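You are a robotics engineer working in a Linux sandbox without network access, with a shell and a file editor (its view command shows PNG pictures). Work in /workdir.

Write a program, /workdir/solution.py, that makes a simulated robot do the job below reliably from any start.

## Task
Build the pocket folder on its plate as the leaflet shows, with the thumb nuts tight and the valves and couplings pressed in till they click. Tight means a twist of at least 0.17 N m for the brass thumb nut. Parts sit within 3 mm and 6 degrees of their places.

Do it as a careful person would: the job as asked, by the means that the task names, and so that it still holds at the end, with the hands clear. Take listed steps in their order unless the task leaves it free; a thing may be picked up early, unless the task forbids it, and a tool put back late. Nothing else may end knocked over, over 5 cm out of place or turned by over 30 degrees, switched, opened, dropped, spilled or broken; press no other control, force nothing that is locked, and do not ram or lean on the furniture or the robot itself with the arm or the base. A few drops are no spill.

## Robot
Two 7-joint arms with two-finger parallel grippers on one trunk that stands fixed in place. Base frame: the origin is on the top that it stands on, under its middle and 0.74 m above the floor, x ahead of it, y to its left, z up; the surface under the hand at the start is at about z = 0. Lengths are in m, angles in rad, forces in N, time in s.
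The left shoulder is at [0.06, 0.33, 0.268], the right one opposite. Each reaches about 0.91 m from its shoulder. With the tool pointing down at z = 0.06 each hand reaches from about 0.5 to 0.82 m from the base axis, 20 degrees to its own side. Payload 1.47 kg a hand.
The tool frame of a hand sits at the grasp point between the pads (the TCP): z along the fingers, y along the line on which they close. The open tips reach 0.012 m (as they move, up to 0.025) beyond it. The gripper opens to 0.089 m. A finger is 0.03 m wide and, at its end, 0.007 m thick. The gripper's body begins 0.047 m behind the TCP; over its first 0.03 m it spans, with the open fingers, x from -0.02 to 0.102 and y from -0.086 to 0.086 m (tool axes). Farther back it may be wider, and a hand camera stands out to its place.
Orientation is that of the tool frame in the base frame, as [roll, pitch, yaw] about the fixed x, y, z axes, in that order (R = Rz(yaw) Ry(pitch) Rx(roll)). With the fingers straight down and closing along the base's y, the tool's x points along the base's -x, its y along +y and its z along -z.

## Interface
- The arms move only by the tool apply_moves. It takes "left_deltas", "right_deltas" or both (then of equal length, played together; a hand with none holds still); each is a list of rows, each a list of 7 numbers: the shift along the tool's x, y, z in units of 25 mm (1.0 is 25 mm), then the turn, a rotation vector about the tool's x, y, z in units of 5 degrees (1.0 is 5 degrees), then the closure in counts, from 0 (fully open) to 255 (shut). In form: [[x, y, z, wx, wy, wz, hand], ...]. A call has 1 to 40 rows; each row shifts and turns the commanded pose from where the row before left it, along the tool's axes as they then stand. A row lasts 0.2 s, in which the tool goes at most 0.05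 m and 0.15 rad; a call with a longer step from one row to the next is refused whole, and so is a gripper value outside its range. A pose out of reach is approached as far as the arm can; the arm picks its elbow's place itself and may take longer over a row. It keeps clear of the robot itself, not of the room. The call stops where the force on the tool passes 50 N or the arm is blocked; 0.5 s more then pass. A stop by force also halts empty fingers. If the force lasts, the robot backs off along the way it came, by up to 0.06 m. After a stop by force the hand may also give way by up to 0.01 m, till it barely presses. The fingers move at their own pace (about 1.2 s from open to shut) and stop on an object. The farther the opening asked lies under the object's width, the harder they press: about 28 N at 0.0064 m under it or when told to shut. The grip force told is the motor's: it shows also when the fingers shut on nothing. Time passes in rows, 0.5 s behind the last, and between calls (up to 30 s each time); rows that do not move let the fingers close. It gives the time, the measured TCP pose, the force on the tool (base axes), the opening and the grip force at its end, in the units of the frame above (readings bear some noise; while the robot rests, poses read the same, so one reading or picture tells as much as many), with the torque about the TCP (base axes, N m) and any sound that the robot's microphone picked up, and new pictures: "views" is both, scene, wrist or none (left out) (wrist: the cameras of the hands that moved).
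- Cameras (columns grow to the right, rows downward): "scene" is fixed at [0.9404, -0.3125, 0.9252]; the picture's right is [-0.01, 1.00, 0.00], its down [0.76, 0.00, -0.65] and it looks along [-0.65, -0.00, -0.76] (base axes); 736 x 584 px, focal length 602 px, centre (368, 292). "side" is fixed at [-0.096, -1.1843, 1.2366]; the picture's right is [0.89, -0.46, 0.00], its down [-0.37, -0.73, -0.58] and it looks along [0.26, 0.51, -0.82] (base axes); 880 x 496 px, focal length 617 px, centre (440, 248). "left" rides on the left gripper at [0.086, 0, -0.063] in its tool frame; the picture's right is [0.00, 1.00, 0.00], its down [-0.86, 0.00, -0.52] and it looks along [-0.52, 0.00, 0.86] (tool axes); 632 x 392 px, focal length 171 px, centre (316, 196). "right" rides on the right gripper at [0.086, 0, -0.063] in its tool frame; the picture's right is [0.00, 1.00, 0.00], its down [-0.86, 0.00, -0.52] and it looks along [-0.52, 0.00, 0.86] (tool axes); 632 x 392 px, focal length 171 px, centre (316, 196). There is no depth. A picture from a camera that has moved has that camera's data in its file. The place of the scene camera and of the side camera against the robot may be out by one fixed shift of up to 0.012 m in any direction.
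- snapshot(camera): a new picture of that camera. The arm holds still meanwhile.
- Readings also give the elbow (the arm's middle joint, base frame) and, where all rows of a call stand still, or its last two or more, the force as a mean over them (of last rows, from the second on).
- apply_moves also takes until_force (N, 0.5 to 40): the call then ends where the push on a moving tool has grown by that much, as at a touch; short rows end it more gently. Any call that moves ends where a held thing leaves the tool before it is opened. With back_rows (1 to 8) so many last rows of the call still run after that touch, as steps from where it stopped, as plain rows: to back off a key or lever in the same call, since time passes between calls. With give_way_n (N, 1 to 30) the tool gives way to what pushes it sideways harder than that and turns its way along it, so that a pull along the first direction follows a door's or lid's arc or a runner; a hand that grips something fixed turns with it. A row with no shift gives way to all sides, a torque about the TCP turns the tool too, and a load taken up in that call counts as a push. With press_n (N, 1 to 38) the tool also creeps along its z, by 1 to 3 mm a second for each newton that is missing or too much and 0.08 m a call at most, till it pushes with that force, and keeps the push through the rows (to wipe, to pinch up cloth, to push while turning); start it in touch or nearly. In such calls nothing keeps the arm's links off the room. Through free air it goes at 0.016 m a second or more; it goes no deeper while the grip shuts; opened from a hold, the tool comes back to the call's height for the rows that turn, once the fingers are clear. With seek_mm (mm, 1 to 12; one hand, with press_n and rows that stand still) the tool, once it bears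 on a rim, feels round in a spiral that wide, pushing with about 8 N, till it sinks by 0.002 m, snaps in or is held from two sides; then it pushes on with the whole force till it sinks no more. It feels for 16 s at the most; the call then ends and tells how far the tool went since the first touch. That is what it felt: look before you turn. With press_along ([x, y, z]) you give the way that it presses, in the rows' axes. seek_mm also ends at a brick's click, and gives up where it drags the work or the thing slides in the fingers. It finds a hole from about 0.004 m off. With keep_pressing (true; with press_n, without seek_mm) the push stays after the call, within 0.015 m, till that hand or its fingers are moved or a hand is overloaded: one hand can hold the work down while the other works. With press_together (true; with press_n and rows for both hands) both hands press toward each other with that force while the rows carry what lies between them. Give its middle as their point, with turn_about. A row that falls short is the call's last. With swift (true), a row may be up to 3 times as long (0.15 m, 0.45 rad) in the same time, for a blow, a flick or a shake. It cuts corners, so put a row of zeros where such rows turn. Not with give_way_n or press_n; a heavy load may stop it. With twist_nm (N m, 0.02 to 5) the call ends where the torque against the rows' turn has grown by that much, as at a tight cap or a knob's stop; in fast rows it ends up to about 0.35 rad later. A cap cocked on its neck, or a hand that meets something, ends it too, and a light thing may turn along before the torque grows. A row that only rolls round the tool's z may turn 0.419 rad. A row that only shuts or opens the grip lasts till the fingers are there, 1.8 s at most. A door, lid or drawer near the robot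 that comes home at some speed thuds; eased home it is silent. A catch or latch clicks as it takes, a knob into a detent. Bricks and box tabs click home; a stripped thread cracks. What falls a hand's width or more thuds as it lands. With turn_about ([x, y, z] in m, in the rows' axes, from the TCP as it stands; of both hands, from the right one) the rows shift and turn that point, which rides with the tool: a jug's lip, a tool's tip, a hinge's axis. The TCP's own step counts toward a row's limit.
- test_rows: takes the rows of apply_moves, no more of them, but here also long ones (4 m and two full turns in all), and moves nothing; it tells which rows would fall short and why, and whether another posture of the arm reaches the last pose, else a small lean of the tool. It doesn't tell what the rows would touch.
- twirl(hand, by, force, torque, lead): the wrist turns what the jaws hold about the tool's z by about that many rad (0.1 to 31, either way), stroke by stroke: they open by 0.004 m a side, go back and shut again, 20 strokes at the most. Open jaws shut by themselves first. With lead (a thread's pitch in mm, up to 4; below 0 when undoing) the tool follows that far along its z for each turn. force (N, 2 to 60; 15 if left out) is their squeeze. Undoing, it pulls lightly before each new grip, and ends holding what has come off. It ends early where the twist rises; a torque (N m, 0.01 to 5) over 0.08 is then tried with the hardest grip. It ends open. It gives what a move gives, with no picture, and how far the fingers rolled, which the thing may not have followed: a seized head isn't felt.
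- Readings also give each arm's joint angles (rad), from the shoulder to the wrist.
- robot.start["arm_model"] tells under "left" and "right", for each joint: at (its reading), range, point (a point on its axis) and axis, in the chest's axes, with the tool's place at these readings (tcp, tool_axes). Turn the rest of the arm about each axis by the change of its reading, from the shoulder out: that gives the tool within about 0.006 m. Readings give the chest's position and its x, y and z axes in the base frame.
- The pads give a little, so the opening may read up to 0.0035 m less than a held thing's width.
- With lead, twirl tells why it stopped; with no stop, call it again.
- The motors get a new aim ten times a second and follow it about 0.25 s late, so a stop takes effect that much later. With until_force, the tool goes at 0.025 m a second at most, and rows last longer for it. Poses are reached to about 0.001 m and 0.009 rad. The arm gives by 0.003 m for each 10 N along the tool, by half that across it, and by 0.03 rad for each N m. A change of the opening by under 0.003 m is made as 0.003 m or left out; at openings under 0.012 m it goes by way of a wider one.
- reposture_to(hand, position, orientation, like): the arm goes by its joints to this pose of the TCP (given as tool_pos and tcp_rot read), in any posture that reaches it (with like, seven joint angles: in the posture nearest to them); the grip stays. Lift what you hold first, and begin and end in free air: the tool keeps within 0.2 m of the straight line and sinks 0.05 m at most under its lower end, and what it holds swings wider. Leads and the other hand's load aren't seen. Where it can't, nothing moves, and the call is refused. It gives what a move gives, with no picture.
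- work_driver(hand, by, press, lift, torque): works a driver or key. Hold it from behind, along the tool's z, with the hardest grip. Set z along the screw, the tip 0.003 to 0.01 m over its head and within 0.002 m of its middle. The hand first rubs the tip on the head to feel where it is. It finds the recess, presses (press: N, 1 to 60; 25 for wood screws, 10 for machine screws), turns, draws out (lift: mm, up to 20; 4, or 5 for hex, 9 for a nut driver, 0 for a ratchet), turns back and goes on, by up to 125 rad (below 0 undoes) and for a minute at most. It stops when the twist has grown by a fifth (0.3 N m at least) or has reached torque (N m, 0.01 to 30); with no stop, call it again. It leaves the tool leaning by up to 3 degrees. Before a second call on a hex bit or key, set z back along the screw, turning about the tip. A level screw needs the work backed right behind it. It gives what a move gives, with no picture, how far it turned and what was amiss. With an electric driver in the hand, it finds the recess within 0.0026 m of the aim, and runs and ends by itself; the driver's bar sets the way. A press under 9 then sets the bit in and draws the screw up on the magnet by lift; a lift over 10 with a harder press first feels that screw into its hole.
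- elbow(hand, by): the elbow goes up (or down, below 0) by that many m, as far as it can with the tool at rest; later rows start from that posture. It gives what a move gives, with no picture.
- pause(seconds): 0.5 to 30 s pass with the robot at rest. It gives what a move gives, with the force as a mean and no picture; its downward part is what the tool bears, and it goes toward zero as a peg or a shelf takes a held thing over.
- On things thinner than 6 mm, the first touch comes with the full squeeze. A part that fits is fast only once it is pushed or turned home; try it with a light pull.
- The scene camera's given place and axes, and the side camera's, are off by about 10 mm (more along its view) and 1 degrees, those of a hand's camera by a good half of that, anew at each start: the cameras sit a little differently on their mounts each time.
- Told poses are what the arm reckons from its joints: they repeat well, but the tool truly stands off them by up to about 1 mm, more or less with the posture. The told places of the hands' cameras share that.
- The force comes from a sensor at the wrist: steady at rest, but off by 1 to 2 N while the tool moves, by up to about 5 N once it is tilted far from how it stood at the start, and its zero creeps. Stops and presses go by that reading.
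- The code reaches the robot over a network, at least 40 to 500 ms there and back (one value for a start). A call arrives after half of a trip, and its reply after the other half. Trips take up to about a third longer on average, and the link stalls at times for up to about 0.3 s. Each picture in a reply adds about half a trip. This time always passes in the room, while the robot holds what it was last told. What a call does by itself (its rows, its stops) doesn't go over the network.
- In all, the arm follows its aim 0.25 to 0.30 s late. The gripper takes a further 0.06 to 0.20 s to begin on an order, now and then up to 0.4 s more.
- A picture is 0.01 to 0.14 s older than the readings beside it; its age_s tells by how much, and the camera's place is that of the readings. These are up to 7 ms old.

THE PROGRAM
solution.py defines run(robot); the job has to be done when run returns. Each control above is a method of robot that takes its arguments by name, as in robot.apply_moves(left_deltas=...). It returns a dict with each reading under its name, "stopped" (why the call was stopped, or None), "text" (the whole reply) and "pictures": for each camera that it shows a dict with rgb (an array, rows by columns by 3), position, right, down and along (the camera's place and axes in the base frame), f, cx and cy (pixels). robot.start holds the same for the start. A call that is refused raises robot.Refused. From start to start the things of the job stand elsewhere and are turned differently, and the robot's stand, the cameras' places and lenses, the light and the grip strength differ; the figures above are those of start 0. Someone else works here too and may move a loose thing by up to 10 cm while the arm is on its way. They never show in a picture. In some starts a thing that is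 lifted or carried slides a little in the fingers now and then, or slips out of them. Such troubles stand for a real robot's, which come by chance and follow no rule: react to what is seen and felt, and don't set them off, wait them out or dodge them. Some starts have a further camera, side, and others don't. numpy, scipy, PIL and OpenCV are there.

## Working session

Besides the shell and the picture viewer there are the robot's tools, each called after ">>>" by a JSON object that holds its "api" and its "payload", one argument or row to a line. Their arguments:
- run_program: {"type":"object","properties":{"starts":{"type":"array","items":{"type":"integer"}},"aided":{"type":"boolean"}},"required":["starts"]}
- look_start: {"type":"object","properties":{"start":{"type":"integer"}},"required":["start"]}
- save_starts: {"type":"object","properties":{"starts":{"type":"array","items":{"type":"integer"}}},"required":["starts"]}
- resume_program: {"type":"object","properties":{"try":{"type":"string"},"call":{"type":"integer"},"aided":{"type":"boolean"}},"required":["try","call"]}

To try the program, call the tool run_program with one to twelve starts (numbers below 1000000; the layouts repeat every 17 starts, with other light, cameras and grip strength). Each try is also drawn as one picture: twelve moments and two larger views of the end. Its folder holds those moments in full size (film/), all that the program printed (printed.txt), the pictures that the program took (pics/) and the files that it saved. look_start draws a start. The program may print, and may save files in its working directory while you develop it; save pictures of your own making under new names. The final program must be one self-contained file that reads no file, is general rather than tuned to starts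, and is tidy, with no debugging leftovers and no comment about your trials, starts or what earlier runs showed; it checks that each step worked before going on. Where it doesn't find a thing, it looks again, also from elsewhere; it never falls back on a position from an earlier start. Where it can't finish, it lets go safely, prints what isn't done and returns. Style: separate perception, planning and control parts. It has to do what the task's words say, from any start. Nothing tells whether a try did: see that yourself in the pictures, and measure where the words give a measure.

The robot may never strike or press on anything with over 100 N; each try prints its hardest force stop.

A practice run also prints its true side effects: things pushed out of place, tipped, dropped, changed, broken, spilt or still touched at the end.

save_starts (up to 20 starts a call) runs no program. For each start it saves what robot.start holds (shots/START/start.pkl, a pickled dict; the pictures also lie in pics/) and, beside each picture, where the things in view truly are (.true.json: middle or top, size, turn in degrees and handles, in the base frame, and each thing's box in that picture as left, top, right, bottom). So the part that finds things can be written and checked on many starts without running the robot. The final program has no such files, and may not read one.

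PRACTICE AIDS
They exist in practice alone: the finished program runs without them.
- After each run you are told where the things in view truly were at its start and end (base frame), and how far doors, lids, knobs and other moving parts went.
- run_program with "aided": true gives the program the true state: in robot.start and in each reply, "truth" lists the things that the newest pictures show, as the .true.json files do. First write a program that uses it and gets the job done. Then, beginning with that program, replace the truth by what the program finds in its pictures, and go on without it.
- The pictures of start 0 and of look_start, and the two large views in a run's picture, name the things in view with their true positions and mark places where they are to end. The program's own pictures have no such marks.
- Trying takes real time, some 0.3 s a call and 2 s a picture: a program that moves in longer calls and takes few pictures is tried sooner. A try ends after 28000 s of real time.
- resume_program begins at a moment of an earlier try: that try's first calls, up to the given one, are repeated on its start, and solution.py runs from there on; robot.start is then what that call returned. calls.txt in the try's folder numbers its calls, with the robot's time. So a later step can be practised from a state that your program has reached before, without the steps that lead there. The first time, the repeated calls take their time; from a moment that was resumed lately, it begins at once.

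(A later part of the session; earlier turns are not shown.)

```bash
cd /workdir; cat src/d1_robot.py src/d2_paths.py src/e_control.py; cat dev/lib.py; cat solution.py
```

```text
# =============================================================================
# Planning
# =============================================================================

JOINT_LOW = np.array([-3.054, -2.025, -3.054, -0.052, -3.054, -1.658, -3.054])
JOINT_HIGH = np.array([3.054, 2.059, 3.054, 3.159, 3.054, 3.107, 3.054])
UPPER_ARM = np.array([0.0525, 0, 0.293])
FOREARM = np.array([-0.0775, 0, 0.3425])
WRIST_TO_TCP = np.array([-0.076, 0, 0.247])
FLANGE = turn(Z, np.pi)

# Balls (x, y, z, radius in mm) that cover the right arm's links, from the foot to the wrist.
LINK_BALLS = [
    [(0, 0, z, 47) for z in (-250, -220, -190, -160, -130)],
    [(0, 0, -110, 47), (0, -20, -60, 47), (0, -20, 0, 47)],
    [(0, 30, 0, 47), (0, 65, 30, 45), (0, 70, 90, 45), (0, 45, 120, 45), (0, 0, 120, 47),
     (0, 0, 170, 45)],
    [(-52, 0, -80, 44), (-40, 10, -40, 44), (0, 25, 0, 44)],
    [(0, -20, 0, 43), (0, -65, 0, 40), (-40, -65, 40, 40), (-77, -60, 80, 40), (-77, 0, 90, 42),
     (-77, 0, 150, 40)],
    [(0, 0, -170, 40), (0, -20, -120, 37), (0, -55, -70, 30), (0, -62, 0, 36)],
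    [(0, 20, 0, 40), (-40, 0, 0, 42), (-76, 0, 0, 40), (-76, 0, 50, 40)],
]
BALL_LINK = np.concatenate([[link] * len(balls) for link, balls in enumerate(LINK_BALLS)])
BALL_PAIRS = np.nonzero(BALL_LINK[:, None] >= BALL_LINK + 3 + (BALL_LINK[:, None] < 5))
MAST_BALLS = MM * np.array(
    [(0, 0, z, 48) for z in (10, 35, 60)] + [(x, 0, 105, 32) for x in range(-90, 60, 28)]
    + [(-8 - 152 * s, 0, 120 + 630 * s, 24) for s in np.linspace(0, 1, 24)] + [(-120, 0, 820, 80)])


def turns(axis, angles):
    """A stack of poses, each turned about the y or z axis."""
    a, b = (0, 1) if axis is Z else (2, 0)
    poses = np.zeros(np.shape(angles) + (4, 4)) + np.eye(4)
    poses[..., a, a] = poses[..., b, b] = np.cos(angles)
    poses[..., b, a] = np.sin(angles)
    poses[..., a, b] = -poses[..., b, a]
    return poses


class Linkage:
    """Forward and inverse kinematics of one arm.  Joints count as on the right arm."""

    def __init__(self, side, start):
        mirror = -1 if side == "left" else 1
        self.signs = np.array([mirror, 1, mirror, 1, mirror, 1, mirror])
        self.shoulder = np.add(start["chest position"], start["arm_model"][side]["point"][1])
        balls = np.concatenate(LINK_BALLS) * MM
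        self.centres, self.radii = balls[:, :3] * (1, mirror, 1), balls[:, 3]

    def frames(self, joints):
        """The poses of the foot, the six links and the tool, for rows of joint angles."""
        q = np.atleast_2d(joints).T
        steps = [turns(Z, q[0]), turns(Y, q[1]), turns(Z, q[2]) @ shift(UPPER_ARM),
                 turns(Y, q[3]), shift(FOREARM) @ turns(Z, q[4]), turns(Y, q[5]),
                 shift(WRIST_TO_TCP) @ turns(Z, q[6]) @ FLANGE]
        poses = [np.tile(shift(self.shoulder), (q.shape[1], 1, 1))]
        for step in steps:
            poses.append(poses[-1] @ step)
        return np.stack(poses, 1)

    def tool(self, joints):
        return self.frames(joints)[:, -1]

    def balls(self, frames):
        links = frames[:, BALL_LINK]
        return np.einsum("nbij,bj->nbi", links[..., :3, :3], self.centres) + links[..., :3, 3]

    def solve(self, pose, rolls=np.linspace(-2.85, 2.85, 58), spare=0.1):
        """All postures that reach the pose with the last joint at one of the given angles."""
        sixth = pose @ FLANGE @ turns(Z, -rolls) @ shift(-WRIST_TO_TCP)
        span = np.einsum("nji,nj->ni", sixth[:, :3, :3], sixth[:, :3, 3] - self.shoulder)
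        upper, fore = length(UPPER_ARM), length(FOREARM)
        straight = np.arccos(UPPER_ARM @ FOREARM / (upper * fore))
        found = []
        with np.errstate(invalid="ignore"):
            q4 = straight + np.arccos((length(span) ** 2 - upper ** 2 - fore ** 2)
                                      / (2 * upper * fore))
            local = turns(Y, -q4)[:, :3, :3] @ UPPER_ARM + FOREARM
            spread = np.arccos(local[:, 2] / np.hypot(span[:, 0], span[:, 2]))
            for branch in (spread, -spread):
                q6 = wrap(np.arctan2(-span[:, 0], span[:, 2]) + branch)
                fifth = np.einsum("nij,nj->ni", turns(Y, q6)[:, :3, :3], span)
                q5 = wrap(np.arctan2(0, local[:, 0]) - np.arctan2(fifth[:, 1], fifth[:, 0]))
                third = sixth @ turns(Y, -q6) @ turns(Z, -q5) @ turns(Y, -q4)
                for sign in (1, -1):
                    found.append(np.c_[np.arctan2(sign * third[:, 1, 2], sign * third[:, 0, 2]),
                                       sign * np.arccos(third[:, 2, 2]),
                                       np.arctan2(sign * third[:, 2, 1], -sign * third[:, 2, 0]),
                                       q4, q5, q6, rolls])
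            found = np.vstack(found)
            within = ((found > JOINT_LOW + spare) & (found < JOINT_HIGH - spare)).all(1)
            return found[within & (found[:, 3] > straight + 0.35)]

    def follow(self, joints, pose):
        """The posture at a nearby pose that lies nearest to the given one, or None."""
        found = self.solve(pose, joints[6] + np.linspace(-0.5, 0.5, 21), spare=0.05)
        if len(found):
            nearest = found[length(found - joints).argmin()]
            if np.abs(nearest - joints).max() < 0.8:
                return nearest
        return None


class Workspace:
    """Tells how much room an arm has among the things, the robot itself and the room."""

    LIMIT = 0.03
    SELF_MARGIN = 0.012
    LINK_MARGIN = 0.02
    BOUNDS = np.array([(-0.5, -1.1, 0.0), (0.92, 1.1, 1.0)])

    def __init__(self, arm, other_balls, obstacles, opening, load=None):
        self.arm, self.obstacles = arm, obstacles
        self.balls = np.vstack([MAST_BALLS, other_balls])
        self.tool = Boxes.joined([gripper(opening).boxes] + ([load] if load else []))

    def tool_room(self, poses):
        """The gap between the gripper with its load and the things or the table."""
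        boxes = self.tool.at(poses)
        gaps = np.minimum(boxes.gaps(self.obstacles, self.LIMIT), boxes.floors())
        return gaps.reshape(-1, len(self.tool.poses)).min(1)

    def arm_room(self, joints):
        """What is left of the margins round the links, and between the robot's own parts."""
        frames = self.arm.frames(joints)
        centres, radii = self.arm.balls(frames), self.arm.radii
        a, b = BALL_PAIRS
        own = (length(centres[:, a] - centres[:, b]) - radii[a] - radii[b]).min(1)
        outer, outer_radii = centres[:, BALL_LINK > 1], radii[BALL_LINK > 1]
        others = (length(outer[:, :, None] - self.balls[:, :3]) - self.balls[:, 3]).min(2)
        near = np.concatenate([centres[:, BALL_LINK < 5],
                               np.zeros((len(frames), 1, 1)) + self.balls[:, :3]], 1)
        local = (near - frames[:, -1, None, :3, 3]) @ frames[:, -1, :3, :3]
        tool = self.tool.distances(local.reshape(-1, 3)).min(0).reshape(len(frames), -1)
        tool -= np.r_[radii[BALL_LINK < 5], self.balls[:, 3]]
        things = np.minimum(outer - self.BOUNDS[0], self.BOUNDS[1] - outer).min(2)
        tall = self.obstacles[self.obstacles.halves.max(1) > 0.02]
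        things = np.minimum(things, tall.distances(outer.reshape(-1, 3))
                            .min(0, initial=1).reshape(things.shape))
        robot = np.min([own, (others - outer_radii).min(1), tool.min(1)], 0)
        return np.minimum(robot - self.SELF_MARGIN,
                          (things - outer_radii).min(1) - self.LINK_MARGIN)

    def postures(self, pose, near, count=6):
        """The best free postures at a pose, as (cost, joints)."""
        joints = self.arm.solve(pose)
        costs = strain(joints) + 0.15 * length((joints - near) * JOINT_WEIGHTS)
        order = np.argsort(costs)
        found = []
        for start in range(0, len(order), 24):
            batch = order[start:start + 24]
            rooms = self.arm_room(joints[batch])
            found += [(costs[i] + 40 * max(0, 0.025 - room), i)
                      for i, room in zip(batch, rooms) if room > 0]
            if len(found) >= count:
                break
        return [(cost, joints[i]) for cost, i in sorted(found)[:count]]


JOINT_WEIGHTS = np.array([1, 1, 0.8, 0.8, 0.6, 0.6, 0.3])


def strain(joints):
    """How awkward postures are: near the joints' ends, with a low elbow or a twisted wrist."""
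    spare = np.minimum(joints - JOINT_LOW, JOINT_HIGH - joints)
    return (3 * np.maximum(0.45 - spare, 0).sum(-1) + 0.25 * np.abs(joints[..., 4])
            + 0.1 * np.abs(joints[..., 2]) + 2 * np.maximum(np.abs(joints[..., 1]) - 0.9, 0)
            + 2 * np.maximum(0.35 - np.abs(np.sin(joints[..., 5])), 0))


class PathPlanner:
    """Finds ways through joint space that keep clear of everything."""

    TOOL_MARGIN = 0.015

    def __init__(self, space, start, goal):
        self.space, self.start, self.goal = space, start, goal
        ends = np.array([start, goal])
        self.arm_margin = min(0.01, space.arm_room(ends).min() - 0.002)
        self.tool_margin = min(self.TOOL_MARGIN,
                               space.tool_room(space.arm.tool(ends)).min() - 0.002)

    def free(self, a, b):
        steps = int(length((b - a) * JOINT_WEIGHTS) / 0.04) + 2
        line = np.linspace(a, b, steps)
        for part in (line[::6], line):
            if (self.space.arm_room(part).min() < self.arm_margin
                    or self.space.tool_room(self.space.arm.tool(part)).min() < self.tool_margin):
                return False
        return True

    def plan(self):
        """The postures to go through, ending with the goal, or None."""
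        if self.free(self.start, self.goal):
            return self._in_pieces([self.start, self.goal])
        path = self._over_one_point() or self._grow_trees()
        return path and self._in_pieces(self._shortened(path))

    def _over_one_point(self):
        random = np.random.default_rng(0)
        scales = np.repeat([0.12, 0.25, 0.5, 0.9], 25)[:, None]
        shares = random.uniform(0.15, 0.85, (len(scales), 1))
        points = (self.start + shares * (self.goal - self.start)
                  + random.normal(size=(len(scales), 7)) * scales)
        for point in np.clip(points, JOINT_LOW + 0.15, JOINT_HIGH - 0.15):
            if self.free(point, point) and self.free(self.start, point) \
                    and self.free(point, self.goal):
                return [self.start, point, self.goal]
        return None

    def _grow_trees(self):
        random = np.random.default_rng(0)
        trees = [[[self.start]], [[self.goal]]]
        for attempt in range(600):
            target = random.uniform(JOINT_LOW + 0.15, JOINT_HIGH - 0.15)
            growing, waiting = trees[attempt % 2], trees[1 - attempt % 2]
            branch = min(growing, key=lambda way: length((way[-1] - target) * JOINT_WEIGHTS))
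            point = branch[-1] + unit(target - branch[-1]) * 0.9
            if self.free(branch[-1], point):
                growing.append(branch + [point])
                other = min(waiting, key=lambda way: length((way[-1] - point) * JOINT_WEIGHTS))
                if self.free(point, other[-1]):
                    path = growing[-1] + other[::-1]
                    return path[::-1] if attempt % 2 else path
        return None

    def _shortened(self, path):
        kept, index = [path[0]], 0
        while index < len(path) - 1:
            index = next(k for k in range(len(path) - 1, index, -1)
                         if k == index + 1 or self.free(path[index], path[k]))
            kept.append(path[index])
        return kept

    def _in_pieces(self, path):
        """Cuts a path into pieces in which the tool goes nearly straight and doesn't sink."""
        pieces = []
        for a, b in zip(path, path[1:]):
            places = self.space.arm.tool(np.linspace(a, b, 12))[:, :3, 3]
            along = unit(places[-1] - places[0])
            aside = length(np.cross(places - places[0], along)).max()
            overshoot = length(places - (places[0] + places[-1]) / 2).max() \
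                - length(places[-1] - places[0]) / 2
            sink = min(places[0, 2], places[-1, 2]) - places[:, 2].min()
            if max(aside, overshoot) > 0.13 or sink > 0.03:
                pieces += self._in_pieces([a, (a + b) / 2, b])
            else:
                pieces.append(b)
        return pieces


def arm_balls(arm, joints):
    """An arm with its gripper as rows of centre and radius."""
    frames = arm.frames(joints)
    hand = np.array([(0, 0, -0.14, 0.06), (0, 0, -0.07, 0.09), (0, 0, -0.01, 0.065),
                     (0.08, 0, -0.1, 0.06)])
    return np.r_[np.c_[arm.balls(frames)[0], arm.radii],
                 np.c_[carry(frames[0, -1], hand[:, :3]), hand[:, 3]]]


# =============================================================================
# Control
# =============================================================================

class Setback(Exception):
    """A step didn't work; the message tells how."""


class Hand:
    """One arm with its gripper.  Both hands share the newest readings."""

    ROW_SHIFT, ROW_TURN = 0.025, 5 * DEG

    def __init__(self, robot, side, readings):
        self.robot, self.side, self.readings = robot, side, readings
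        self.arm = Linkage(side, robot.start)
        self.aim = self.pose
        self.asked = self.opening

    def _read(self, name):
        return np.array(self.readings[f"{self.side}_{name}"])

    @property
    def pose(self):
        return frame(Rotation.from_euler("xyz", self._read("tcp_rot")).as_matrix(),
                     self._read("tool_pos"))

    @property
    def joints(self):
        return self._read("joint angles") * self.arm.signs

    @property
    def opening(self):
        return float(self._read("grip_width"))

    @property
    def force(self):
        return self._read("contact_force")

    def _note(self, reply, aim=None):
        """Keeps the readings, and the commanded pose as far as it is known."""
        self.readings.update(reply)
        self.aim = self.pose
        if aim is not None and not reply["stopped"]:
            off = untwist(inverse(aim) @ self.pose)
            if length(off[:3]) < 1.5 * MM and length(off[3:]) < 0.8 * DEG:
                self.aim = aim
        return reply

    def _rows(self, goal, step):
        away = place_of(goal) - place_of(self.aim)
        turning = untwist(inverse(self.aim) @ goal)[3:]
        count = int(np.ceil(max(length(away) / step, length(turning) / 0.1, 1e-9)))
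        rows, pose = [], self.aim
        for _ in range(count):
            six = np.r_[away @ pose[:3, :3], turning] / count
            rows.append(np.r_[six[:3] / self.ROW_SHIFT, six[3:] / self.ROW_TURN])
            pose = pose @ twist(six)
        return rows

    def _play(self, rows, aim, **options):
        closure = np.clip(255 * (1 - self.asked / FULL_OPENING), 0, 255)
        rows = [np.r_[row, closure].tolist() for row in rows]
        return self._note(self.robot.apply_moves(**{f"{self.side}_deltas": rows}, **options), aim)

    def move(self, goal, step=0.025, **options):
        """Goes straight to a pose and comes to rest there."""
        step = max(step, length(place_of(goal) - place_of(self.aim)) / 37)
        return self._play(self._rows(goal, step) + [np.zeros(6)] * 2, goal, **options)

    def set_opening(self, opening):
        self.asked = opening
        return self._play([np.zeros(6)], self.aim)

    def go_by_joints(self, joints):
        goal = self.arm.tool(joints)[0]
        return self._note(self.robot.reposture_to(
            hand=self.side, position=place_of(goal).tolist(),
            orientation=Rotation.from_matrix(goal[:3, :3]).as_euler("xyz").tolist(),
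            like=(joints * self.arm.signs).tolist()), goal)

    def picture(self):
        return self.robot.snapshot(camera=self.side)["pictures"][self.side]
import glob,pickle,sys,time,json,os
for _f in sorted(glob.glob('/workdir/src/*.py')): exec(compile(open(_f).read(),_f,'exec'))
from PIL import Image
np.set_printoptions(precision=4,suppress=True,linewidth=200)
def save(a,p): Image.fromarray(np.clip(a,0,255).astype(np.uint8)).save(p)
def tile(ims,n):
    ims=list(ims)
    while len(ims)%n: ims.append(ims[0]*0)
    return np.vstack([np.hstack(ims[i:i+n]) for i in range(0,len(ims),n)])
exec(open('/workdir/dev/lib.py').read())
def run(robot):
    rd=dict(robot.start); H={s:Hand(robot,s,rd) for s in ('left','right')}
    obst=Boxes(np.array([shift((0.75,0,0.135)),shift((0.3,0,0.03))]),np.array([(0.18,1,0.135),(0.8,1.2,0.03)]))
    LOG=dict(start={k:v for k,v in robot.start.items()},shots=[])
    def cam(p):
        u,_,vt=np.linalg.svd(np.column_stack([p['right'],p['down'],p['along']])); return frame(u@vt,p['position'])
    M={s:inverse(H[s].pose)@cam(robot.start['pictures'][s]) for s in H}
    def space(h): 
        o=H['left' if h.side=='right' else 'right']; return Workspace(h.arm,arm_balls(o.arm,o.joints),obst,h.opening)
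    def travel(h,Ts):
        sp=space(h); c=[]
        for extra,T in Ts:
            if sp.tool_room(T)[0]>0.02: c+=[(cost+extra,q) for cost,q in sp.postures(T,h.joints,1)]
        for cost,q in sorted(c,key=lambda a:a[0])[:4]:
            path=PathPlanner(sp,h.joints,q).plan()
            if not path: continue
            try:
                for w in path: o=h.go_by_joints(w)
            except robot.Refused as e: print('REFUSED',w,e); continue
            return True
        print('no way',h.side,place_of(Ts[0][1]))
    def shot(c,tag):
        o=robot.snapshot(camera=c)
        LOG['shots'].append(dict(tag=tag,cam=c,pic=o['pictures'][c],truth=o.get('truth'),rd={k:v for k,v in rd.items() if k.startswith(('left_','right_'))}))
    def look(h,p,d,tag,yaws=np.arange(12)*30,tilts=((31,0),(10,0.6),(50,0.6))):
        Ts=[]
        for t,e in tilts:
            for y in yaws:
                R=pointing(y*DEG,t*DEG); C=R@M[h.side]
                Ts.append((e,shift(np.r_[p,0]-d*C[:3,2]-place_of(C))@R))
        if travel(h,Ts): h.move(h.aim); shot(h.side,tag)
    def park(h):
        s=1 if h.side=='left' else -1; travel(h,[(0,shift((0.05,0.7*s,0.38))@pointing(s*90*DEG))])
    for h in H.values(): h.move(raised(h.pose,0.38-h.pose[2,3]))
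    park(H['right']); 
    for side,s in (('left',1),('right',-1)):
        h=H[side]
        look(h,(0.38,0.15*s),0.48,'high')
        for p in ((0.13,0.13),(0.45,0.1),(0.45,0.42),(0.35,0.7),(0.05,0.6)):
            look(h,(p[0],p[1]*s),0.25,'low')
        look(h,(0.3,0.2*s),0.22,'cal',yaws=[90*s,120*s]);look(h,(0.3,0.2*s),0.22,'cal',yaws=[-90*s,-120*s])
        park(h)
    shot('scene','parked')
    print(rd['clock'])
    pickle.dump(LOG,open('log.pkl','wb'))
```

```bash
cd /workdir; cat dev/data.py dev/t1.py dev/t3.py; ls runs data; cat start0/pics/000_scene.json | head -50
```

```text
exec(open('/workdir/dev/lib.py').read())
def load(k):
    L=pickle.load(open(f'/workdir/data/{k}.pkl','rb')); arms={s:Linkage(s,L['start']) for s in ('left','right')}
    views=[]
    for s in L['shots']:
        c=s['cam']
        if c=='scene': continue
        rd=s['rd']; tool=frame(Rotation.from_euler('xyz',rd[c+'_tcp_rot']).as_matrix(),rd[c+'_tool_pos'])
        balls=[MAST_BALLS]
        for side,a in arms.items():
            b=arm_balls(a,np.array(rd[side+'_joint angles'])*a.signs)
            balls.append(b if side!=c else b[:len(BALL_LINK)][BALL_LINK<5])
        v=View(s['pic'],tool,rd[c+'_grip_width'],np.vstack(balls),np.eye(4)); v.side=c; v.tag=s['tag']; views.append(v)
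    return L,views
def draw(v,items,scale=1,col=(255,0,255)):
    im=cv2.resize(v.colours.astype(np.uint8),None,fx=scale,fy=scale,interpolation=cv2.INTER_CUBIC)
    for shape,T in items:
        for x,y in Outline(v,shape,T).pixels*scale-.5: cv2.circle(im,(int(x*16),int(y*16)),12,col,-1,cv2.LINE_AA,4)
    return im
def zoom(v,items,C,size,n=400,col=(255,0,255)):
    C=np.array(C); a=unit(C-v.eye); up=Z if abs(a[2])<0.97 else v.pose[:3,1]; r=unit(np.cross(a,up)); d=np.cross(a,r)
    g=(np.arange(n)+.5)/n*size-size/2; im=np.clip(v.sample(v.project(C+g[None,:,None]*r+g[:,None,None]*d)[0],method=cv2.INTER_CUBIC),0,255).astype(np.uint8).copy()
    D=length(C-v.eye)
    for shape,T in items:
        P=carry(T,Outline(v,shape,T).local)-v.eye
        for x,y in np.c_[P@r,P@d]/(P@a)[:,None]*D/size*n+n/2-.5:
            if 0<=x<n and 0<=y<n: cv2.circle(im,(int(x*16),int(y*16)),12,col,-1,cv2.LINE_AA,4)
    return im
def loadcal(k):
    L,views=load(k); CAL=pickle.load(open('/workdir/data/cal.pkl','rb'))
    near='right' if CAL[k,'left'][1][1,3]<0 else 'left'
    for v in views: v.correct(CAL[k,v.side][0])
    return L,views,CAL[k,near][1],near
exec(open('/workdir/dev/data.py').read())
CAL={}
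for k in range(17,34):
    t=time.time(); L,views=load(k); out=f'{k} load {time.time()-t:.1f} '
    res=[]
    for v in views:
        if v.tag=='high':
            t=time.time(); e,P=find_plate(v); res.append((e,P)); out+=f'| {e:.2f} {place_of(P)[:2]} {heading(P[:3,0])/DEG:.1f} {time.time()-t:.1f}s '
    print(out); P=max(res,key=lambda r:r[0])[1]
    for side in ('left','right'):
        vs=[v for v in views if v.side==side and Outline(v,PLATE,P).share>0.3]
        t=time.time(); c,Q=calibrate(vs,P); CAL[k,side]=(c,Q)
        print('   ',side,len(vs),np.round(untwist(c)*1000,1),place_of(Q)[:2],round(heading(Q[:3,0])/DEG,2),np.round([Outline(v,PLATE,Q).evidence() for v in vs],2),round(time.time()-t,1))
pickle.dump(CAL,open('/workdir/data/cal.pkl','wb'))
exec(open('/workdir/dev/data.py').read())
LF=pickle.load(open('data/leaf.pkl','rb')); TR=pickle.load(open('data/truth.pkl','rb'))
N={'pocket template':'template','long folding bar':'long bar','short folding bar':'short bar','air cylinder':'cylinder','air manifold':'manifold','brass thumb nut':'thumb nut','throttle valve':'valve'}
for k in map(int,sys.argv[1:]):
    L,views,P,near=loadcal(k); sc=Scene([(.06,.33,0),(.06,-.33,0)]); sc.plate=Body(PLATE,P); sc.leaflet=Body(LEAFLET,shift((0,0,0.002))@LF[k]); t=time.time()
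    far=[v for v in views if v.side!=near and Outline(v,PLATE,P).share>0.1]
    c,_=calibrate(far,P,True)
    for v in views:
        if v.side!=near: v.correct(c)
        sc.observe(v)
    errs=[]; miss=[]
    for tr in TR[k]:
        d=[length(th.middle[:2]-tr['centre'][:2]) for th in sc.at_hand([q for q in KINDS if q.name==N[tr['name']]][0])]
        if d and min(d)<0.02: errs.append(min(d)*1000)
        else: miss.append((tr['name'],tr['centre']))
    extra=[(th.kind.name,np.round(th.middle[:2],2).tolist(),round(th.support)) for th in sc.loose if th not in sc.at_hand(th.kind)]
    print(k,'t %.1f'%((time.time()-t)/len(views)),'err %.1f %.1f'%(np.median(errs),max(errs)),'lacks',[(q.name,sc.lacks(q)) for q in KINDS if sc.lacks(q)],'miss',miss,'extra',extra,'valves',[round(t.support) for t in sc.at_hand(VALVE)],flush=True)
    pickle.dump(dict(plate=P,leaflet=sc.leaflet.pose,things=[(t.kind.name,t.pose) for q in KINDS for t in sc.at_hand(q)],start={a:b for a,b in L['start'].items() if a!='pictures'}),open(f'data/world{k}.pkl','wb'))
data:
17.pkl
18.pkl
19.pkl
20.pkl
21.pkl
22.pkl
23.pkl
24.pkl
25.pkl
26.pkl
27.pkl
28.pkl
29.pkl
30.pkl
31.pkl
32.pkl
33.pkl
all.pkl
cal.pkl
det17.pkl
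det18.pkl
det19.pkl
det20.pkl
det21.pkl
det22.pkl
det23.pkl
det24.pkl
det25.pkl
det26.pkl
det27.pkl
det28.pkl
det29.pkl
det30.pkl
det31.pkl
det32.pkl
det33.pkl
leaf.pkl
truth.pkl
world17.pkl
world18.pkl
world19.pkl
world20.pkl
world21.pkl
world22.pkl
world23.pkl
world24.pkl
world25.pkl
world26.pkl
world27.pkl
world28.pkl
world29.pkl
world30.pkl
world31.pkl
world32.pkl
world33.pkl

runs:
002_start3
003_start3
004_start3
005_start3
006_start3
007_start3
008_start3
009_start3
010_start3
011_start3
012_start3
013_start17
013_start18
013_start19
013_start20
014_start21
014_start22
014_start23
014_start24
014_start25
014_start26
014_start27
014_start28
014_start29
014_start30
014_start31
014_start32
015_start33
{"position": [0.9404, -0.3125, 0.9252], "right": [-0.006, 1.0, 0.0], "down": [0.7621, 0.0045, -0.6474], "along": [-0.6474, -0.0039, -0.7622], "f": 602.1, "cx": 368.0, "cy": 292.0, "age_s": 0.118}
```

View /workdir/start0/pics/000_scene.png

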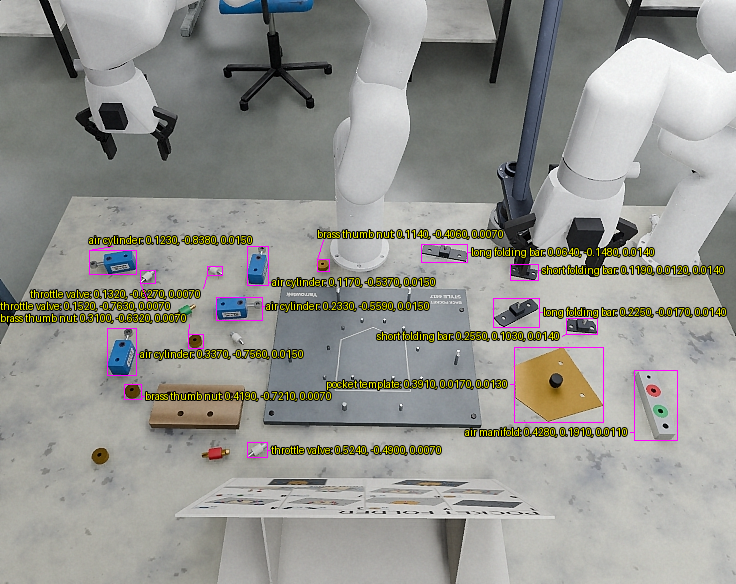

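```bash
cd /workdir; ls -t pics | head -80; ls runs/010_start3 runs/015_start33; cat runs/010_start3/calls.txt | tail -40
```

```text
a.png
b.png
l3.png
l2.png
l1.png
s0.png
leaf.png
m3.png
m2.png
m1.png
m0.png
runs/010_start3:
calls.txt
film
film.png
log.pkl
pics
printed.txt
solution.py

runs/015_start33:
calls.txt
film
film.png
log.pkl
pics
printed.txt
solution.py
49 141.0 s snapshot
50 193.6 s twirl
51 193.9 s snapshot
52 248.5 s twirl
53 248.8 s snapshot
54 263.9 s twirl
55 264.2 s snapshot
56 265.7 s pause
57 267.7 s apply_moves
58 268.9 s apply_moves
59 273.8 s reposture_to
60 275.6 s apply_moves
61 275.9 s snapshot
62 276.3 s snapshot
63 278.8 s apply_moves
64 279.1 s snapshot
65 280.9 s apply_moves
66 282.8 s apply_moves
67 283.1 s snapshot
68 286.8 s reposture_to
69 288.6 s apply_moves
70 288.9 s snapshot
71 289.3 s snapshot
72 291.4 s apply_moves
73 292.7 s pause
74 294.7 s apply_moves
75 296.7 s apply_moves
76 297.0 s snapshot
77 299.2 s apply_moves
78 301.2 s apply_moves
79 303.2 s apply_moves
80 303.5 s snapshot
81 305.7 s apply_moves
82 307.7 s apply_moves
83 309.7 s apply_moves
84 311.7 s apply_moves
85 312.0 s snapshot
86 314.0 s apply_moves
87 315.8 s apply_moves
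88 316.1 s snapshot
```

View /workdir/pics/leaf.png

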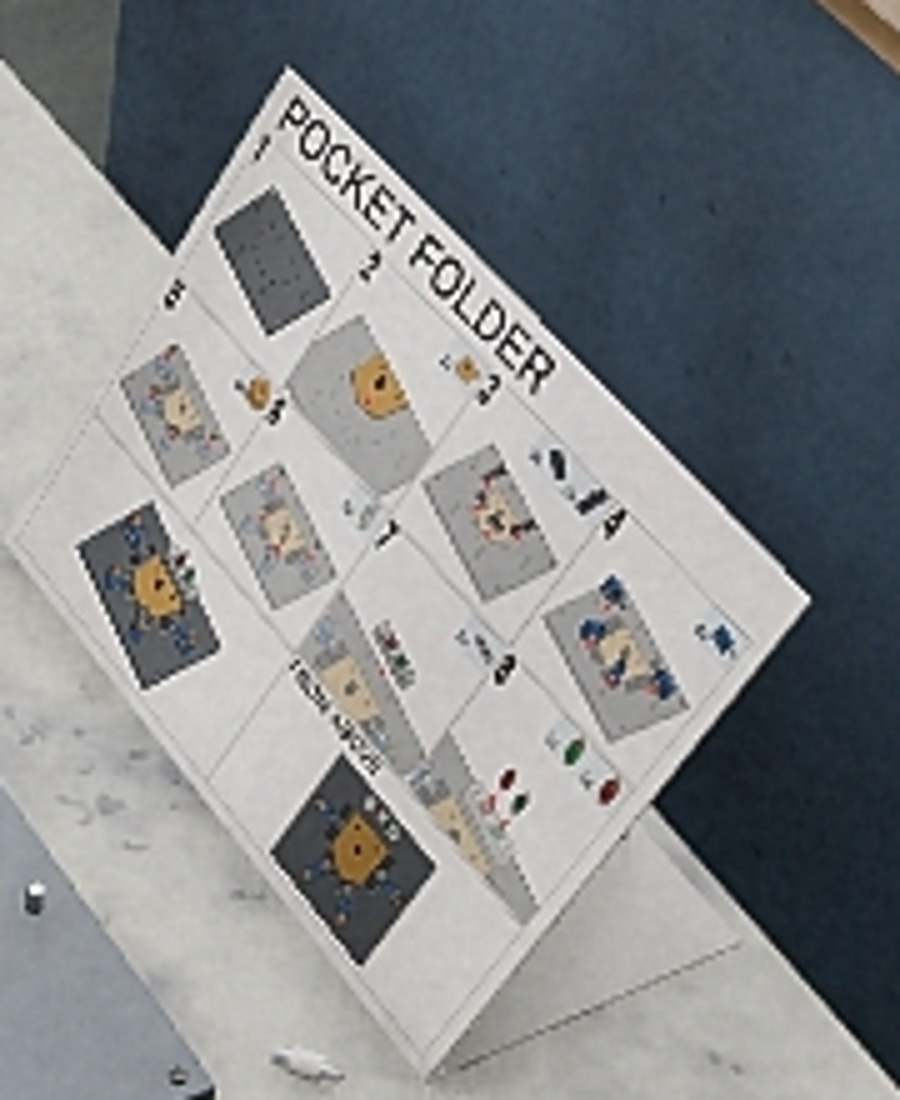

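```bash
cd /workdir; cat runs/010_start3/solution.py; cat runs/010_start3/printed.txt | cut -c1-260 | tail -60; cat dev/ex.py
```

```text
exec(open('/workdir/dev/ex.py').read())
def run(robot):
    last=[robot.pause(seconds=0.5)]; R=H(robot,'right',last,255)
    along=[float(v) for v in R.pose[:3,:3].T@-Z]
    for f in (3,5,8,11,14,17,20,25,30):
        o=R.hold(6,'press%d'%f,press_n=f,press_along=along)
        if f in (5,14,30): R.shot('p%d'%f)
    print([k for k in o])
    R.grip(0.022); R.go(up(R.pose,0.06)); R.shot('after')
 294.7 right press3 [358.  103.9  75.4] F [-0.1, -0.3, 2.9] T [0.03, -0.08, 0.06] w 0.0139 28.3  None []
 296.7 right press5 [358.2 103.8  74.7] F [-0.3, -0.8, 4.8] T [-0.04, -0.05, 0.04] w 0.0139 28.0  None []
 299.2 right press8 [358.1 103.9  74. ] F [-0.6, -1.4, 7.4] T [-0.1, -0.06, 0.05] w 0.0139 27.6  None []
 301.2 right press11 [357.9 104.   71.5] F [-1.2, -2.8, 11.2] T [-0.19, -0.06, 0.05] w 0.0139 27.5  None []
 303.2 right press14 [358.  103.8  71. ] F [0.9, -0.6, 12.9] T [-0.18, -0.13, 0.09] w 0.0139 27.8  None []
 305.7 right press17 [358.1 104.1  70.7] F [0.6, -1.3, 17.0] T [-0.28, -0.09, 0.07] w 0.0139 28.3  None []
 307.7 right press20 [358.2 104.4  70. ] F [0.7, -1.7, 19.0] T [-0.34, -0.1, 0.08] w 0.0139 28.1  None []
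 309.7 right press25 [358.  104.5  66.9] F [-0.1, -3.6, 24.6] T [-0.35, -0.03, 0.07] w 0.0139 27.7  None ['heard: snap']
 311.7 right press30 [358.  104.7  66.8] F [-0.4, -5.5, 31.0] T [-0.5, 0.02, 0.05] w 0.0139 28.6  None []
['stopped', 'text', 'clock', 'left_tool_pos', 'left_tcp_rot', 'left_contact_force', 'left_mean force', 'left_torque', 'left_grip_width', 'left_gripper_force', 'left_joint angles', 'left_elbow', 'right_tool_pos', 'right_tcp_rot', 'right_contact_force', 'right_m
 314.0 right grip [358.  104.9  66.8] F [-0.7, 0.1, 1.2] T [0.1, -0.07, 0.05] w 0.0229 0.2 [ 0.2 -0.  -0.1  2.   0.   0. ] None []
 315.8 right go [357.6 102.9 112.3] F [-0.7, -0.3, 0.8] T [0.09, -0.09, 0.06] w 0.0229 0.1 [ 6.1 -0.3 13.3  9.8 12.   2.5] None []
exec(open('/workdir/src/a_geometry.py').read())
import pickle
np.set_printoptions(precision=4,suppress=True,linewidth=200)
DOWN=frame(np.diag([-1.,1.,-1.]))
def tip(w): return (12+np.sqrt(55**2-(w/MM/2-8.95)**2)-42.04)*MM
def cl(w): return float(np.clip(255*(1-w/0.0888),0,255))
LOG=[]
class H:
    def __init__(s,robot,side,last,grip=0):
        s.r=robot;s.side=side;s.last=last;s.c=grip;s.cmd=s.pose
    def get(s,k): return s.last[0][s.side+'_'+k]
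    @property
    def pose(s): return frame(Rotation.from_euler('xyz',s.get('tcp_rot')).as_matrix(),s.get('tool_pos'))
    def took(s,o,tag,cmd=None):
        s.last[0]=o
        e=None if cmd is None else untwist(inverse(cmd)@s.pose)
        s.cmd=cmd if cmd is not None and not o['stopped'] and length(e[:3])<0.002 and length(e[3:])<0.015 else s.pose
        extra=[l for l in o['text'].split('\n') if not l.startswith(('left_','right_','chest','clock','stopped')) and 'joints allow' not in l]
        print('%6.1f'%o['clock'],s.side,tag,place_of(s.pose)*1000,'F',s.get('contact_force'),'T',s.get('torque'),'w',s.get('grip_width'),s.get('gripper_force'),'' if e is None else np.round(e*1000,1),o['stopped'],extra)
        return o
    def rows(s,goals,step=0.03,astep=0.1):
        T=s.cmd; rows=[]
        for G in goals:
            rv=untwist(inverse(T)@G)[3:]; d=place_of(G)-place_of(T)
            n=max(1,int(np.ceil(max(length(d)/step,length(rv)/astep))))
            for i in range(n):
                six=np.r_[T[:3,:3].T@d/n,rv/n]; rows.append([float(v) for v in np.r_[six[:3]/0.025,six[3:]/(5*DEG),s.c]]); T=T@twist(six)
        return rows
    def go(s,*goals,step=0.03,astep=0.1,still=2,tag='go',**kw):
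        rows=s.rows(goals,step,astep)+[[0,0,0,0,0,0,s.c]]*still
        return s.took(s.r.apply_moves(**{s.side+'_deltas':rows},**kw),tag,goals[-1])
    def hold(s,n,tag='hold',**kw):
        return s.took(s.r.apply_moves(**{s.side+'_deltas':[[0,0,0,0,0,0,s.c]]*n},**kw),tag,None if kw else s.cmd)
    def grip(s,w):
        s.c=cl(w); return s.hold(1,'grip')
    def repo(s,G,**kw):
        o=s.r.reposture_to(hand=s.side,position=[float(v) for v in place_of(G)],orientation=[float(v) for v in Rotation.from_matrix(G[:3,:3]).as_euler('xyz')],**kw)
        return s.took(o,'repo',G)
    def shot(s,tag,cam=None):
        cam=cam or s.side; o=s.r.snapshot(camera=cam)
        LOG.append(dict(tag=tag,side=cam,pose=s.pose,w=s.get('grip_width'),q=s.get('joint angles'),pic=o['pictures'][cam])); pickle.dump(LOG,open('log.pkl','wb'))
def up(T,h): return shift((0,0,h))@T
PL=planar(0.32523,0.19958,0.0003)
def pl(x,y,yaw,z=14): return PL@planar(x*MM,y*MM,yaw,z*MM)
```

```bash
cd /workdir; for r in 007 008 009; do echo == $r; cut -c1-250 runs/${r}_start3/printed.txt | tail -48; done; cat runs/009_start3/solution.py
```

```text
== 007
   2.7 right go [ 299.6 -350.1  299.5] F [0.2, -0.2, -0.2] T [0.03, 0.03, 0.0] w 0.0887 0.2 [ 0.4 -0.1  0.5  1.6 -0.  -0.6] None ["right joints allow a turn about the tool's z of: [6.283, -1.571]"]
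   4.6 left grip [407.8 218.5 263.7] F [-0.1, 0.1, -0.1] T [-0.01, -0.01, 0.0] w 0.0403 0.0 [0.  0.  0.1 0.  0.  0. ] None ["left joints allow a turn about the tool's z of: [0.349, -6.283]"]
  10.4 left repo [386.2 515.9  89.1] F [0.1, 0.1, -0.2] T [-0.01, 0.0, -0.01] w 0.0403 0.0 [-0.1  0.7  0.3  2.6 -2.   0.5] None []
  14.4 left go [385.5 514.9  29. ] F [-0.1, 0.1, 0.1] T [-0.02, -0.02, 0.0] w 0.0403 0.1 [ 0.2 -0.5  0.4  2.6 -2.   2.5] None ["left joints allow a turn about the tool's z of: [5.236, -1.571]"]
  16.0 left grip [385.5 515.   29.5] F [-0.6, -0.4, 2.6] T [0.03, 0.12, 0.05] w 0.022 28.3 [ 0.2 -0.4 -0.1  2.6 -2.   2.5] None ["left joints allow a turn about the tool's z of: [5.236, -1.571]"]
  17.9 left go [386.  515.4 109.2] F [-0.1, 0.0, -1.5] T [-0.01, -0.01, 0.0] w 0.022 27.8 [-0.1  0.1  0.2  2.6 -2.   2.5] None ["left joints allow a turn about the tool's z of: [5.236, -1.571]"]
  21.0 left repo [358.2 115.5 101.4] F [0.1, 0.2, -1.2] T [-0.03, 0.01, 0.0] w 0.022 27.9 [-0.2 -0.1  0.   0.4 -2.   3.7] None []
  22.6 left go [358.7 115.7  57.2] F [-0.1, 0.0, -1.4] T [0.0, -0.02, 0.01] w 0.022 27.4 [ 0.3 -0.3  0.2  0.6 -2.  -0.3] None ["left joints allow a turn about the tool's z of: [3.491, -3.316]"]
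  25.3 left go [358.5 115.3  43.5] F [-0.2, 0.6, -0.9] T [0.01, -0.01, -0.02] w 0.022 28.3 [ 0.1  0.1 -4.1  0.6 -2.  -0.3] stopped in row 7 (left hand): the force on the tool changed by as much as was asked; the commanded pose now lies on the row's l
  27.1 left grip [358.5 115.3  43.5] F [0.0, 0.0, -0.1] T [0.0, 0.0, 0.0] w 0.0365 0.0 [0. 0. 0. 0. 0. 0.] None ["left joints allow a turn about the tool's z of: [4.363, -2.443]"]
  28.7 left go [357.7 115.4 101.8] F [0.1, 0.1, -0.4] T [-0.01, 0.01, 0.0] w 0.0365 0.1 [-0.7  0.  -0.4 -1.6  2.   1.7] None ["left joints allow a turn about the tool's z of: [3.491, -3.316]"]
  36.5 left go [349.7 450.3 300. ] F [0.1, 0.1, -0.2] T [-0.02, 0.0, 0.0] w 0.0365 0.0 [0.3 0.3 0.  1.6 2.  1.6] None ["left joints allow a turn about the tool's z of: [0.873, -6.283]"]
  38.1 right grip [ 299.7 -349.9  299.5] F [0.2, -0.1, 0.0] T [0.02, 0.03, 0.0] w 0.0499 0.1 [ 0.3  0.1  0.5  1.6 -0.  -0.6] None ["right joints allow a turn about the tool's z of: [6.283, -1.571]"]
  44.1 right repo [ 393.1 -320.4   96.1] F [0.3, 0.0, 0.2] T [0.0, 0.04, 0.01] w 0.0499 0.1 [ 0.  -0.5  0.5 -1.6  3.  -1. ] None []
  48.1 right go [ 392.4 -319.8   37.1] F [0.1, -0.2, 0.0] T [0.03, 0.01, 0.0] w 0.0499 0.1 [-0.   0.4 -0.5 -1.6  3.  -1. ] None ["right joints allow a turn about the tool's z of: [1.571, -5.236]"]
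  49.8 right grip [ 392.6 -319.9   37.1] F [0.7, 0.1, 0.0] T [-0.01, 0.0, 0.01] w 0.0299 27.8 [-0.1  0.2 -0.5 -1.6  3.  -1. ] None ["right joints allow a turn about the tool's z of: [1.571, -5.236]"]
  51.8 right go [ 392.3 -320.   136.9] F [0.3, 0.0, -1.3] T [-0.01, 0.05, 0.0] w 0.0299 28.2 [ 0.2  0.4 -0.3 -1.6  3.  -1. ] None ["right joints allow a turn about the tool's z of: [1.571, -5.411]"]
  54.8 right repo [355.6  64.2 149.1] F [0.3, 0.1, -1.4] T [-0.02, 0.04, 0.01] w 0.0299 28.0 [ 0.4 -0.3 -0.5 -3.6  1.  -1.6] None []
  57.2 right go [355.1  64.8 100.1] F [0.2, 0.1, -1.4] T [-0.01, 0.02, 0.0] w 0.0299 27.5 [-0.1  0.2  0.5 -3.6  1.  -1.6] None ["right joints allow a turn about the tool's z of: [1.222, -5.585]"]
  62.3 right go [355.7  65.   51.1] F [-0.4, 0.1, 0.8] T [-0.07, 0.01, -0.01] w 0.0299 28.0 [-0.4 -0.4 -4.5 -3.6  3.   0.4] stopped in row 20 (right hand): the force on the tool changed by as much as was asked; the commanded pose now lies on the row'
  64.1 right grip [355.7  65.   51.1] F [0.1, 0.0, 0.3] T [-0.01, 0.01, 0.0] w 0.0444 0.0 [ 0.  0.  0.  0. -2. -0.] None ["right joints allow a turn about the tool's z of: [1.047, -5.585]"]
  65.7 right go [355.2  64.3 108.6] F [-0.1, 0.0, 0.0] T [0.01, -0.01, 0.0] w 0.0444 0.0 [ 0.4  0.1  0.  -1.6 -0.   2.4] None ["right joints allow a turn about the tool's z of: [1.222, -5.411]"]
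  67.3 right grip [355.2  64.3 108.4] F [0.1, 0.0, 0.2] T [0.0, 0.0, 0.0] w 0.0403 0.0 [ 0.4  0.1  0.2 -1.6 -0.   2.4] None ["right joints allow a turn about the tool's z of: [1.222, -5.411]"]
  69.4 right repo [182.3 -41.  128.9] F [0.1, 0.0, 0.0] T [0.01, 0.03, 0.0] w 0.0403 0.0 [-0.3  0.6 -0.1  0.6  2.   4.2] None []
  71.1 right go [183.  -41.3  78.9] F [0.1, 0.2, 0.0] T [-0.03, 0.01, 0.0] w 0.0403 0.0 [ 0.  -0.1 -0.1 -1.6  4.   4.2] None ["right joints allow a turn about the tool's z of: [1.222, -5.76]"]
  74.8 right go [182.9 -41.2  28.9] F [0.2, 0.1, 0.2] T [-0.01, 0.02, 0.01] w 0.0403 0.0 [-0.1  0.  -0.1 -1.6  3.   1.2] None ["right joints allow a turn about the tool's z of: [1.222, -5.585]"]
  76.3 right grip [182.9 -41.3  28.8] F [0.3, 0.0, 0.2] T [-0.01, 0.01, 0.01] w 0.0232 28.1 [ 0.   0.   0.  -0.6  3.   1.2] None ["right joints allow a turn about the tool's z of: [1.222, -5.585]"]
  78.4 right go [182.8 -41.2 129.2] F [0.2, 0.4, -0.4] T [-0.05, 0.03, 0.0] w 0.0232 27.5 [-0.1  0.1 -0.4  0.6  3.   3.2] None ["right joints allow a turn about the tool's z of: [1.222, -5.76]"]
  81.4 right go [354.9  49.9 130.5] F [0.2, 0.1, -0.2] T [-0.01, 0.02, 0.0] w 0.0232 28.2 [-0.2 -0.5  0.3  0.6  3.   3.5] None ["right joints allow a turn about the tool's z of: [1.222, -5.411]"]
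  83.0 right go [354.2  49.9  90.9] F [0.3, 0.0, -0.4] T [0.0, 0.05, 0.0] w 0.0232 27.6 [-0.2  0.2 -0.1 -1.6  3.   3.5] None ["right joints allow a turn about the tool's z of: [1.222, -5.411]"]
  85.9 right go [353.9  49.9  79. ] F [0.2, 0.1, 0.3] T [-0.02, 0.05, 0.0] w 0.0232 28.2 [ -0.2   0.5 -10.2  -1.6   3.    3.5] stopped in row 8 (right hand): the force on the tool changed by as much as was asked; the commanded pose now lies on the ro
== 008
  89.2 right hold [354.2  50.1  79. ] F [-1.6, -1.6, 5.0] T [-0.03, 0.08, 0.0] w 0.0232 27.7  None []
 140.7 right twirl [353.9  49.9  76.9] F [0.2, 0.3, 0.0] T [-0.05, 0.03, 0.0] w 0.0351 0.1  None ['fingers rolled: 12.008', 'strokes: 5']
{'stopped': None, 'clock': 140.7, 'fingers rolled': 12.008, 'strokes': 5}
[-1.049, -0.763, 1.848, 2.128, 0.922, 0.995, 1.279]
 193.6 right twirl [353.8  49.7  75.4] F [0.2, 0.3, -0.2] T [-0.06, 0.02, 0.0] w 0.0351 0.0  None ['fingers rolled: 12.008', 'strokes: 5']
{'stopped': None, 'clock': 193.6, 'fingers rolled': 12.008, 'strokes': 5}
[-1.066, -0.702, 1.892, 2.147, 0.873, 0.932, 0.752]
 248.5 right twirl [352.6  49.7  74.5] F [0.3, 0.3, 0.0] T [-0.05, 0.04, 0.0] w 0.0351 0.1  None ['fingers rolled: 12.008', 'strokes: 6']
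{'stopped': None, 'clock': 248.5, 'fingers rolled': 12.008, 'strokes': 6}
[-1.103, -0.623, 1.955, 2.162, 0.794, 0.867, 0.236]
 263.9 right twirl [354.1  49.8  74.2] F [0.3, 0.5, 0.3] T [-0.07, 0.04, 0.0] w 0.0351 0.0  the twist at the wrist rose to the torque asked for ['fingers rolled: 1.466', 'strokes: 3']
{'stopped': 'the twist at the wrist rose to the torque asked for', 'clock': 263.9, 'fingers rolled': 1.466, 'strokes': 3}
[-0.998, -0.915, 1.758, 2.126, 1.077, 1.094, 1.894]
== 009
 267.7 right go [353.9  49.7 194.7] F [0.3, 0.1, -0.3] T [-0.01, 0.04, 0.0] w 0.0351 0.1 [ 0.2  0.2 -0.5  0.   0.   0. ] None []
 268.9 right grip [353.9  49.7 194.5] F [0.3, 0.2, -0.1] T [-0.03, 0.04, 0.0] w 0.0304 0.0 [ 0.2  0.2 -0.3  0.   0.   0. ] None []
[[-0.2832  0.8453 -0.4532  0.3621]
 [ 0.4479  0.5344  0.7168 -0.227 ]
 [ 0.848  -0.     -0.5299  0.0274]
 [ 0.      0.      0.      1.    ]]
 273.8 right repo [ 361.8 -226.8  127.4] F [1.4, 0.4, -1.2] T [0.1, 0.18, 0.17] w 0.0304 0.0 [ 0.1 -0.1  0.3 -2.   1.7 -2.9] None []
 275.6 right go [ 362.  -226.4   57.6] F [0.9, 0.7, -0.7] T [0.04, 0.11, 0.14] w 0.0304 0.1 [ 0.4  0.3  0.4 -2.4  1.7 -0.8] None []
 278.8 right go [ 361.6 -226.2   27.7] F [1.1, 0.7, -0.8] T [0.05, 0.13, 0.16] w 0.0304 0.1 [ 0.7  0.   0.6 -2.4  1.7 -0.8] None []
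 280.9 right grip [ 361.6 -226.2   27.7] F [1.1, 0.6, -0.7] T [0.05, 0.13, 0.16] w 0.0139 27.8 [ 0.7  0.   0.6 -2.4  1.7 -0.8] None []
 282.8 right go [ 362.  -226.5  147.6] F [1.2, 0.4, -1.1] T [0.08, 0.15, 0.14] w 0.0139 27.7 [ 0.4  0.2  0.3 -0.4  1.7 -0.8] None []
 286.8 right repo [357.1 103.5 147.2] F [-0.2, 0.0, 0.5] T [0.05, -0.04, 0.03] w 0.0139 27.6 [ 0.4 -0.5 -0.2 -2.  -2.5 -2.5] None []
 288.6 right go [357.4 103.2  83.5] F [-0.3, -0.3, 0.4] T [0.08, -0.04, 0.03] w 0.0139 28.3 [-0.  -0.2 -0.4 -2.  -2.5 -2.5] None []
 291.4 right go [358.5 103.8  76.3] F [0.1, -0.1, 0.5] T [0.12, -0.12, 0.08] w 0.0139 28.2 [-2.   0.8 -4.8 -2.  -2.5 -2.5] stopped in row 6 (right hand): the force on the tool changed by as much as was asked; the commanded pose now lies on the row's 
 293.0 right grip [357.4 103.6  76.4] F [-0.6, -0.4, 0.6] T [0.09, -0.08, 0.05] w 0.0223 0.2 [-0.3 -1.1  0.1  0.   0.   0. ] None []
 295.0 right go [356.7 103.1 127.5] F [-0.6, 0.1, 0.7] T [0.05, -0.08, 0.05] w 0.0223 0.1 [-0.1 -0.9 -0.3  3.7  3.5  3.4] None []
 296.8 right grip [356.8 103.  127.4] F [-0.5, 0.0, 0.6] T [0.05, -0.07, 0.04] w 0.0 22.7 [-0.2 -0.8 -0.1  3.7  3.5  3.4] None []
 304.6 right go [355.5  81.9 131.9] F [0.1, 0.0, 0.4] T [-0.01, 0.02, 0.0] w 0.0 22.7 [ 0.8  0.8  0.3  0.4 -2.   7.4] None []
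 310.6 right go [355.3  82.2  90.5] F [0.1, 0.2, 0.4] T [-0.02, 0.01, 0.01] w 0.0 22.9 [ 0.5  1.1 -0.3 -1.6 -2.   5.4] None []
 312.4 right press5 [355.2  82.2  80.5] F [0.1, 0.1, 0.3] T [-0.02, 0.02, 0.01] w 0.0 23.1  None []
 314.2 right press10 [355.3  82.8  68.4] F [-3.3, -6.3, 14.9] T [-0.21, 0.07, 0.01] w 0.0 21.6  None []
 316.0 right press15 [355.3  82.8  68.4] F [-3.3, -6.3, 14.8] T [-0.21, 0.07, 0.0] w 0.0 21.7  None []
 317.8 right press20 [355.3  82.8  68.4] F [-4.7, -8.4, 19.8] T [-0.27, 0.09, -0.01] w 0.0 21.8  None []
 319.6 right press25 [355.3  82.8  68.3] F [-5.9, -10.9, 24.3] T [-0.26, 0.13, -0.01] w 0.0 22.1  None []
 321.4 right press30 [355.3  82.8  68.3] F [-7.1, -12.9, 28.8] T [-0.31, 0.16, -0.02] w 0.0 21.9  None []
 323.2 right press36 [355.3  82.8  68.3] F [-9.0, -16.0, 35.8] T [-0.37, 0.18, -0.04] w 0.0 22.1  None []
 325.0 right go [356.2  81.5 127. ] F [0.3, 0.2, 0.3] T [-0.03, 0.05, 0.0] w 0.0 22.8 [ 1.1  0.1 15.2  0.6 -5.   5.4] None []
 326.8 right grip [356.2  81.5 126.8] F [0.2, 0.1, 0.2] T [-0.01, 0.03, 0.0] w 0.0499 0.0 [ 0.   0.   0.2 -2.2  0.  -7. ] None []
exec(open('/workdir/dev/ex.py').read())
def run(robot):
    last=[robot.pause(seconds=0.5)]; R=H(robot,'right',last,cl(0.035))
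    R.go(up(R.cmd,0.12)); R.grip(0.03)
    th=32*DEG; s=0.010
    V=planar(0.3531,-0.2128,-57.7*DEG,0.007)@shift((-0.0064,0,0))@turn(Y,np.pi/2)@turn(Z,np.pi)   # z toward knob, x up
    zt=-(np.cos(th)*Z+np.sin(th)*X); xt=-np.sin(th)*Z+np.cos(th)*X
    G=frame(np.column_stack([xt,np.cross(zt,xt),zt]),(-0.0055,0,s))@shift((0.015,0,-tip(0.014)))
    print(V@G)
    R.repo(up(V@G,0.1)); R.go(up(V@G,0.03)); R.shot('pre'); R.shot('pre','scene'); R.go(V@G,until_force=8); R.shot('at'); R.grip(0); R.go(up(V@G,0.12)); R.shot('held')
    goal=pl(29.1,-149.9,(90-3.5)*DEG,44)@shift((0.033,0,0))
    R.repo(up(goal@G,0.08)); R.go(up(goal@G,0.016)); R.shot('hover'); R.shot('hover','scene')
    R.go(up(goal@G,0.004),until_force=4,step=0.002); R.shot('down'); R.grip(0.022); R.shot('rel'); R.go(up(goal@G,0.06)); R.shot('after')
    P=goal@shift((0,0,0.024+tip(0)))@DOWN
    R.grip(0); R.go(up(P,0.04)); R.shot('prepress'); R.go(up(P,-0.002),until_force=3,step=0.002)
    for f in (5,10,15,20,25,30,36):
        R.hold(5,'press%d'%f,press_n=f)
    R.go(up(P,0.05)); R.grip(0.05); R.shot('end')
```

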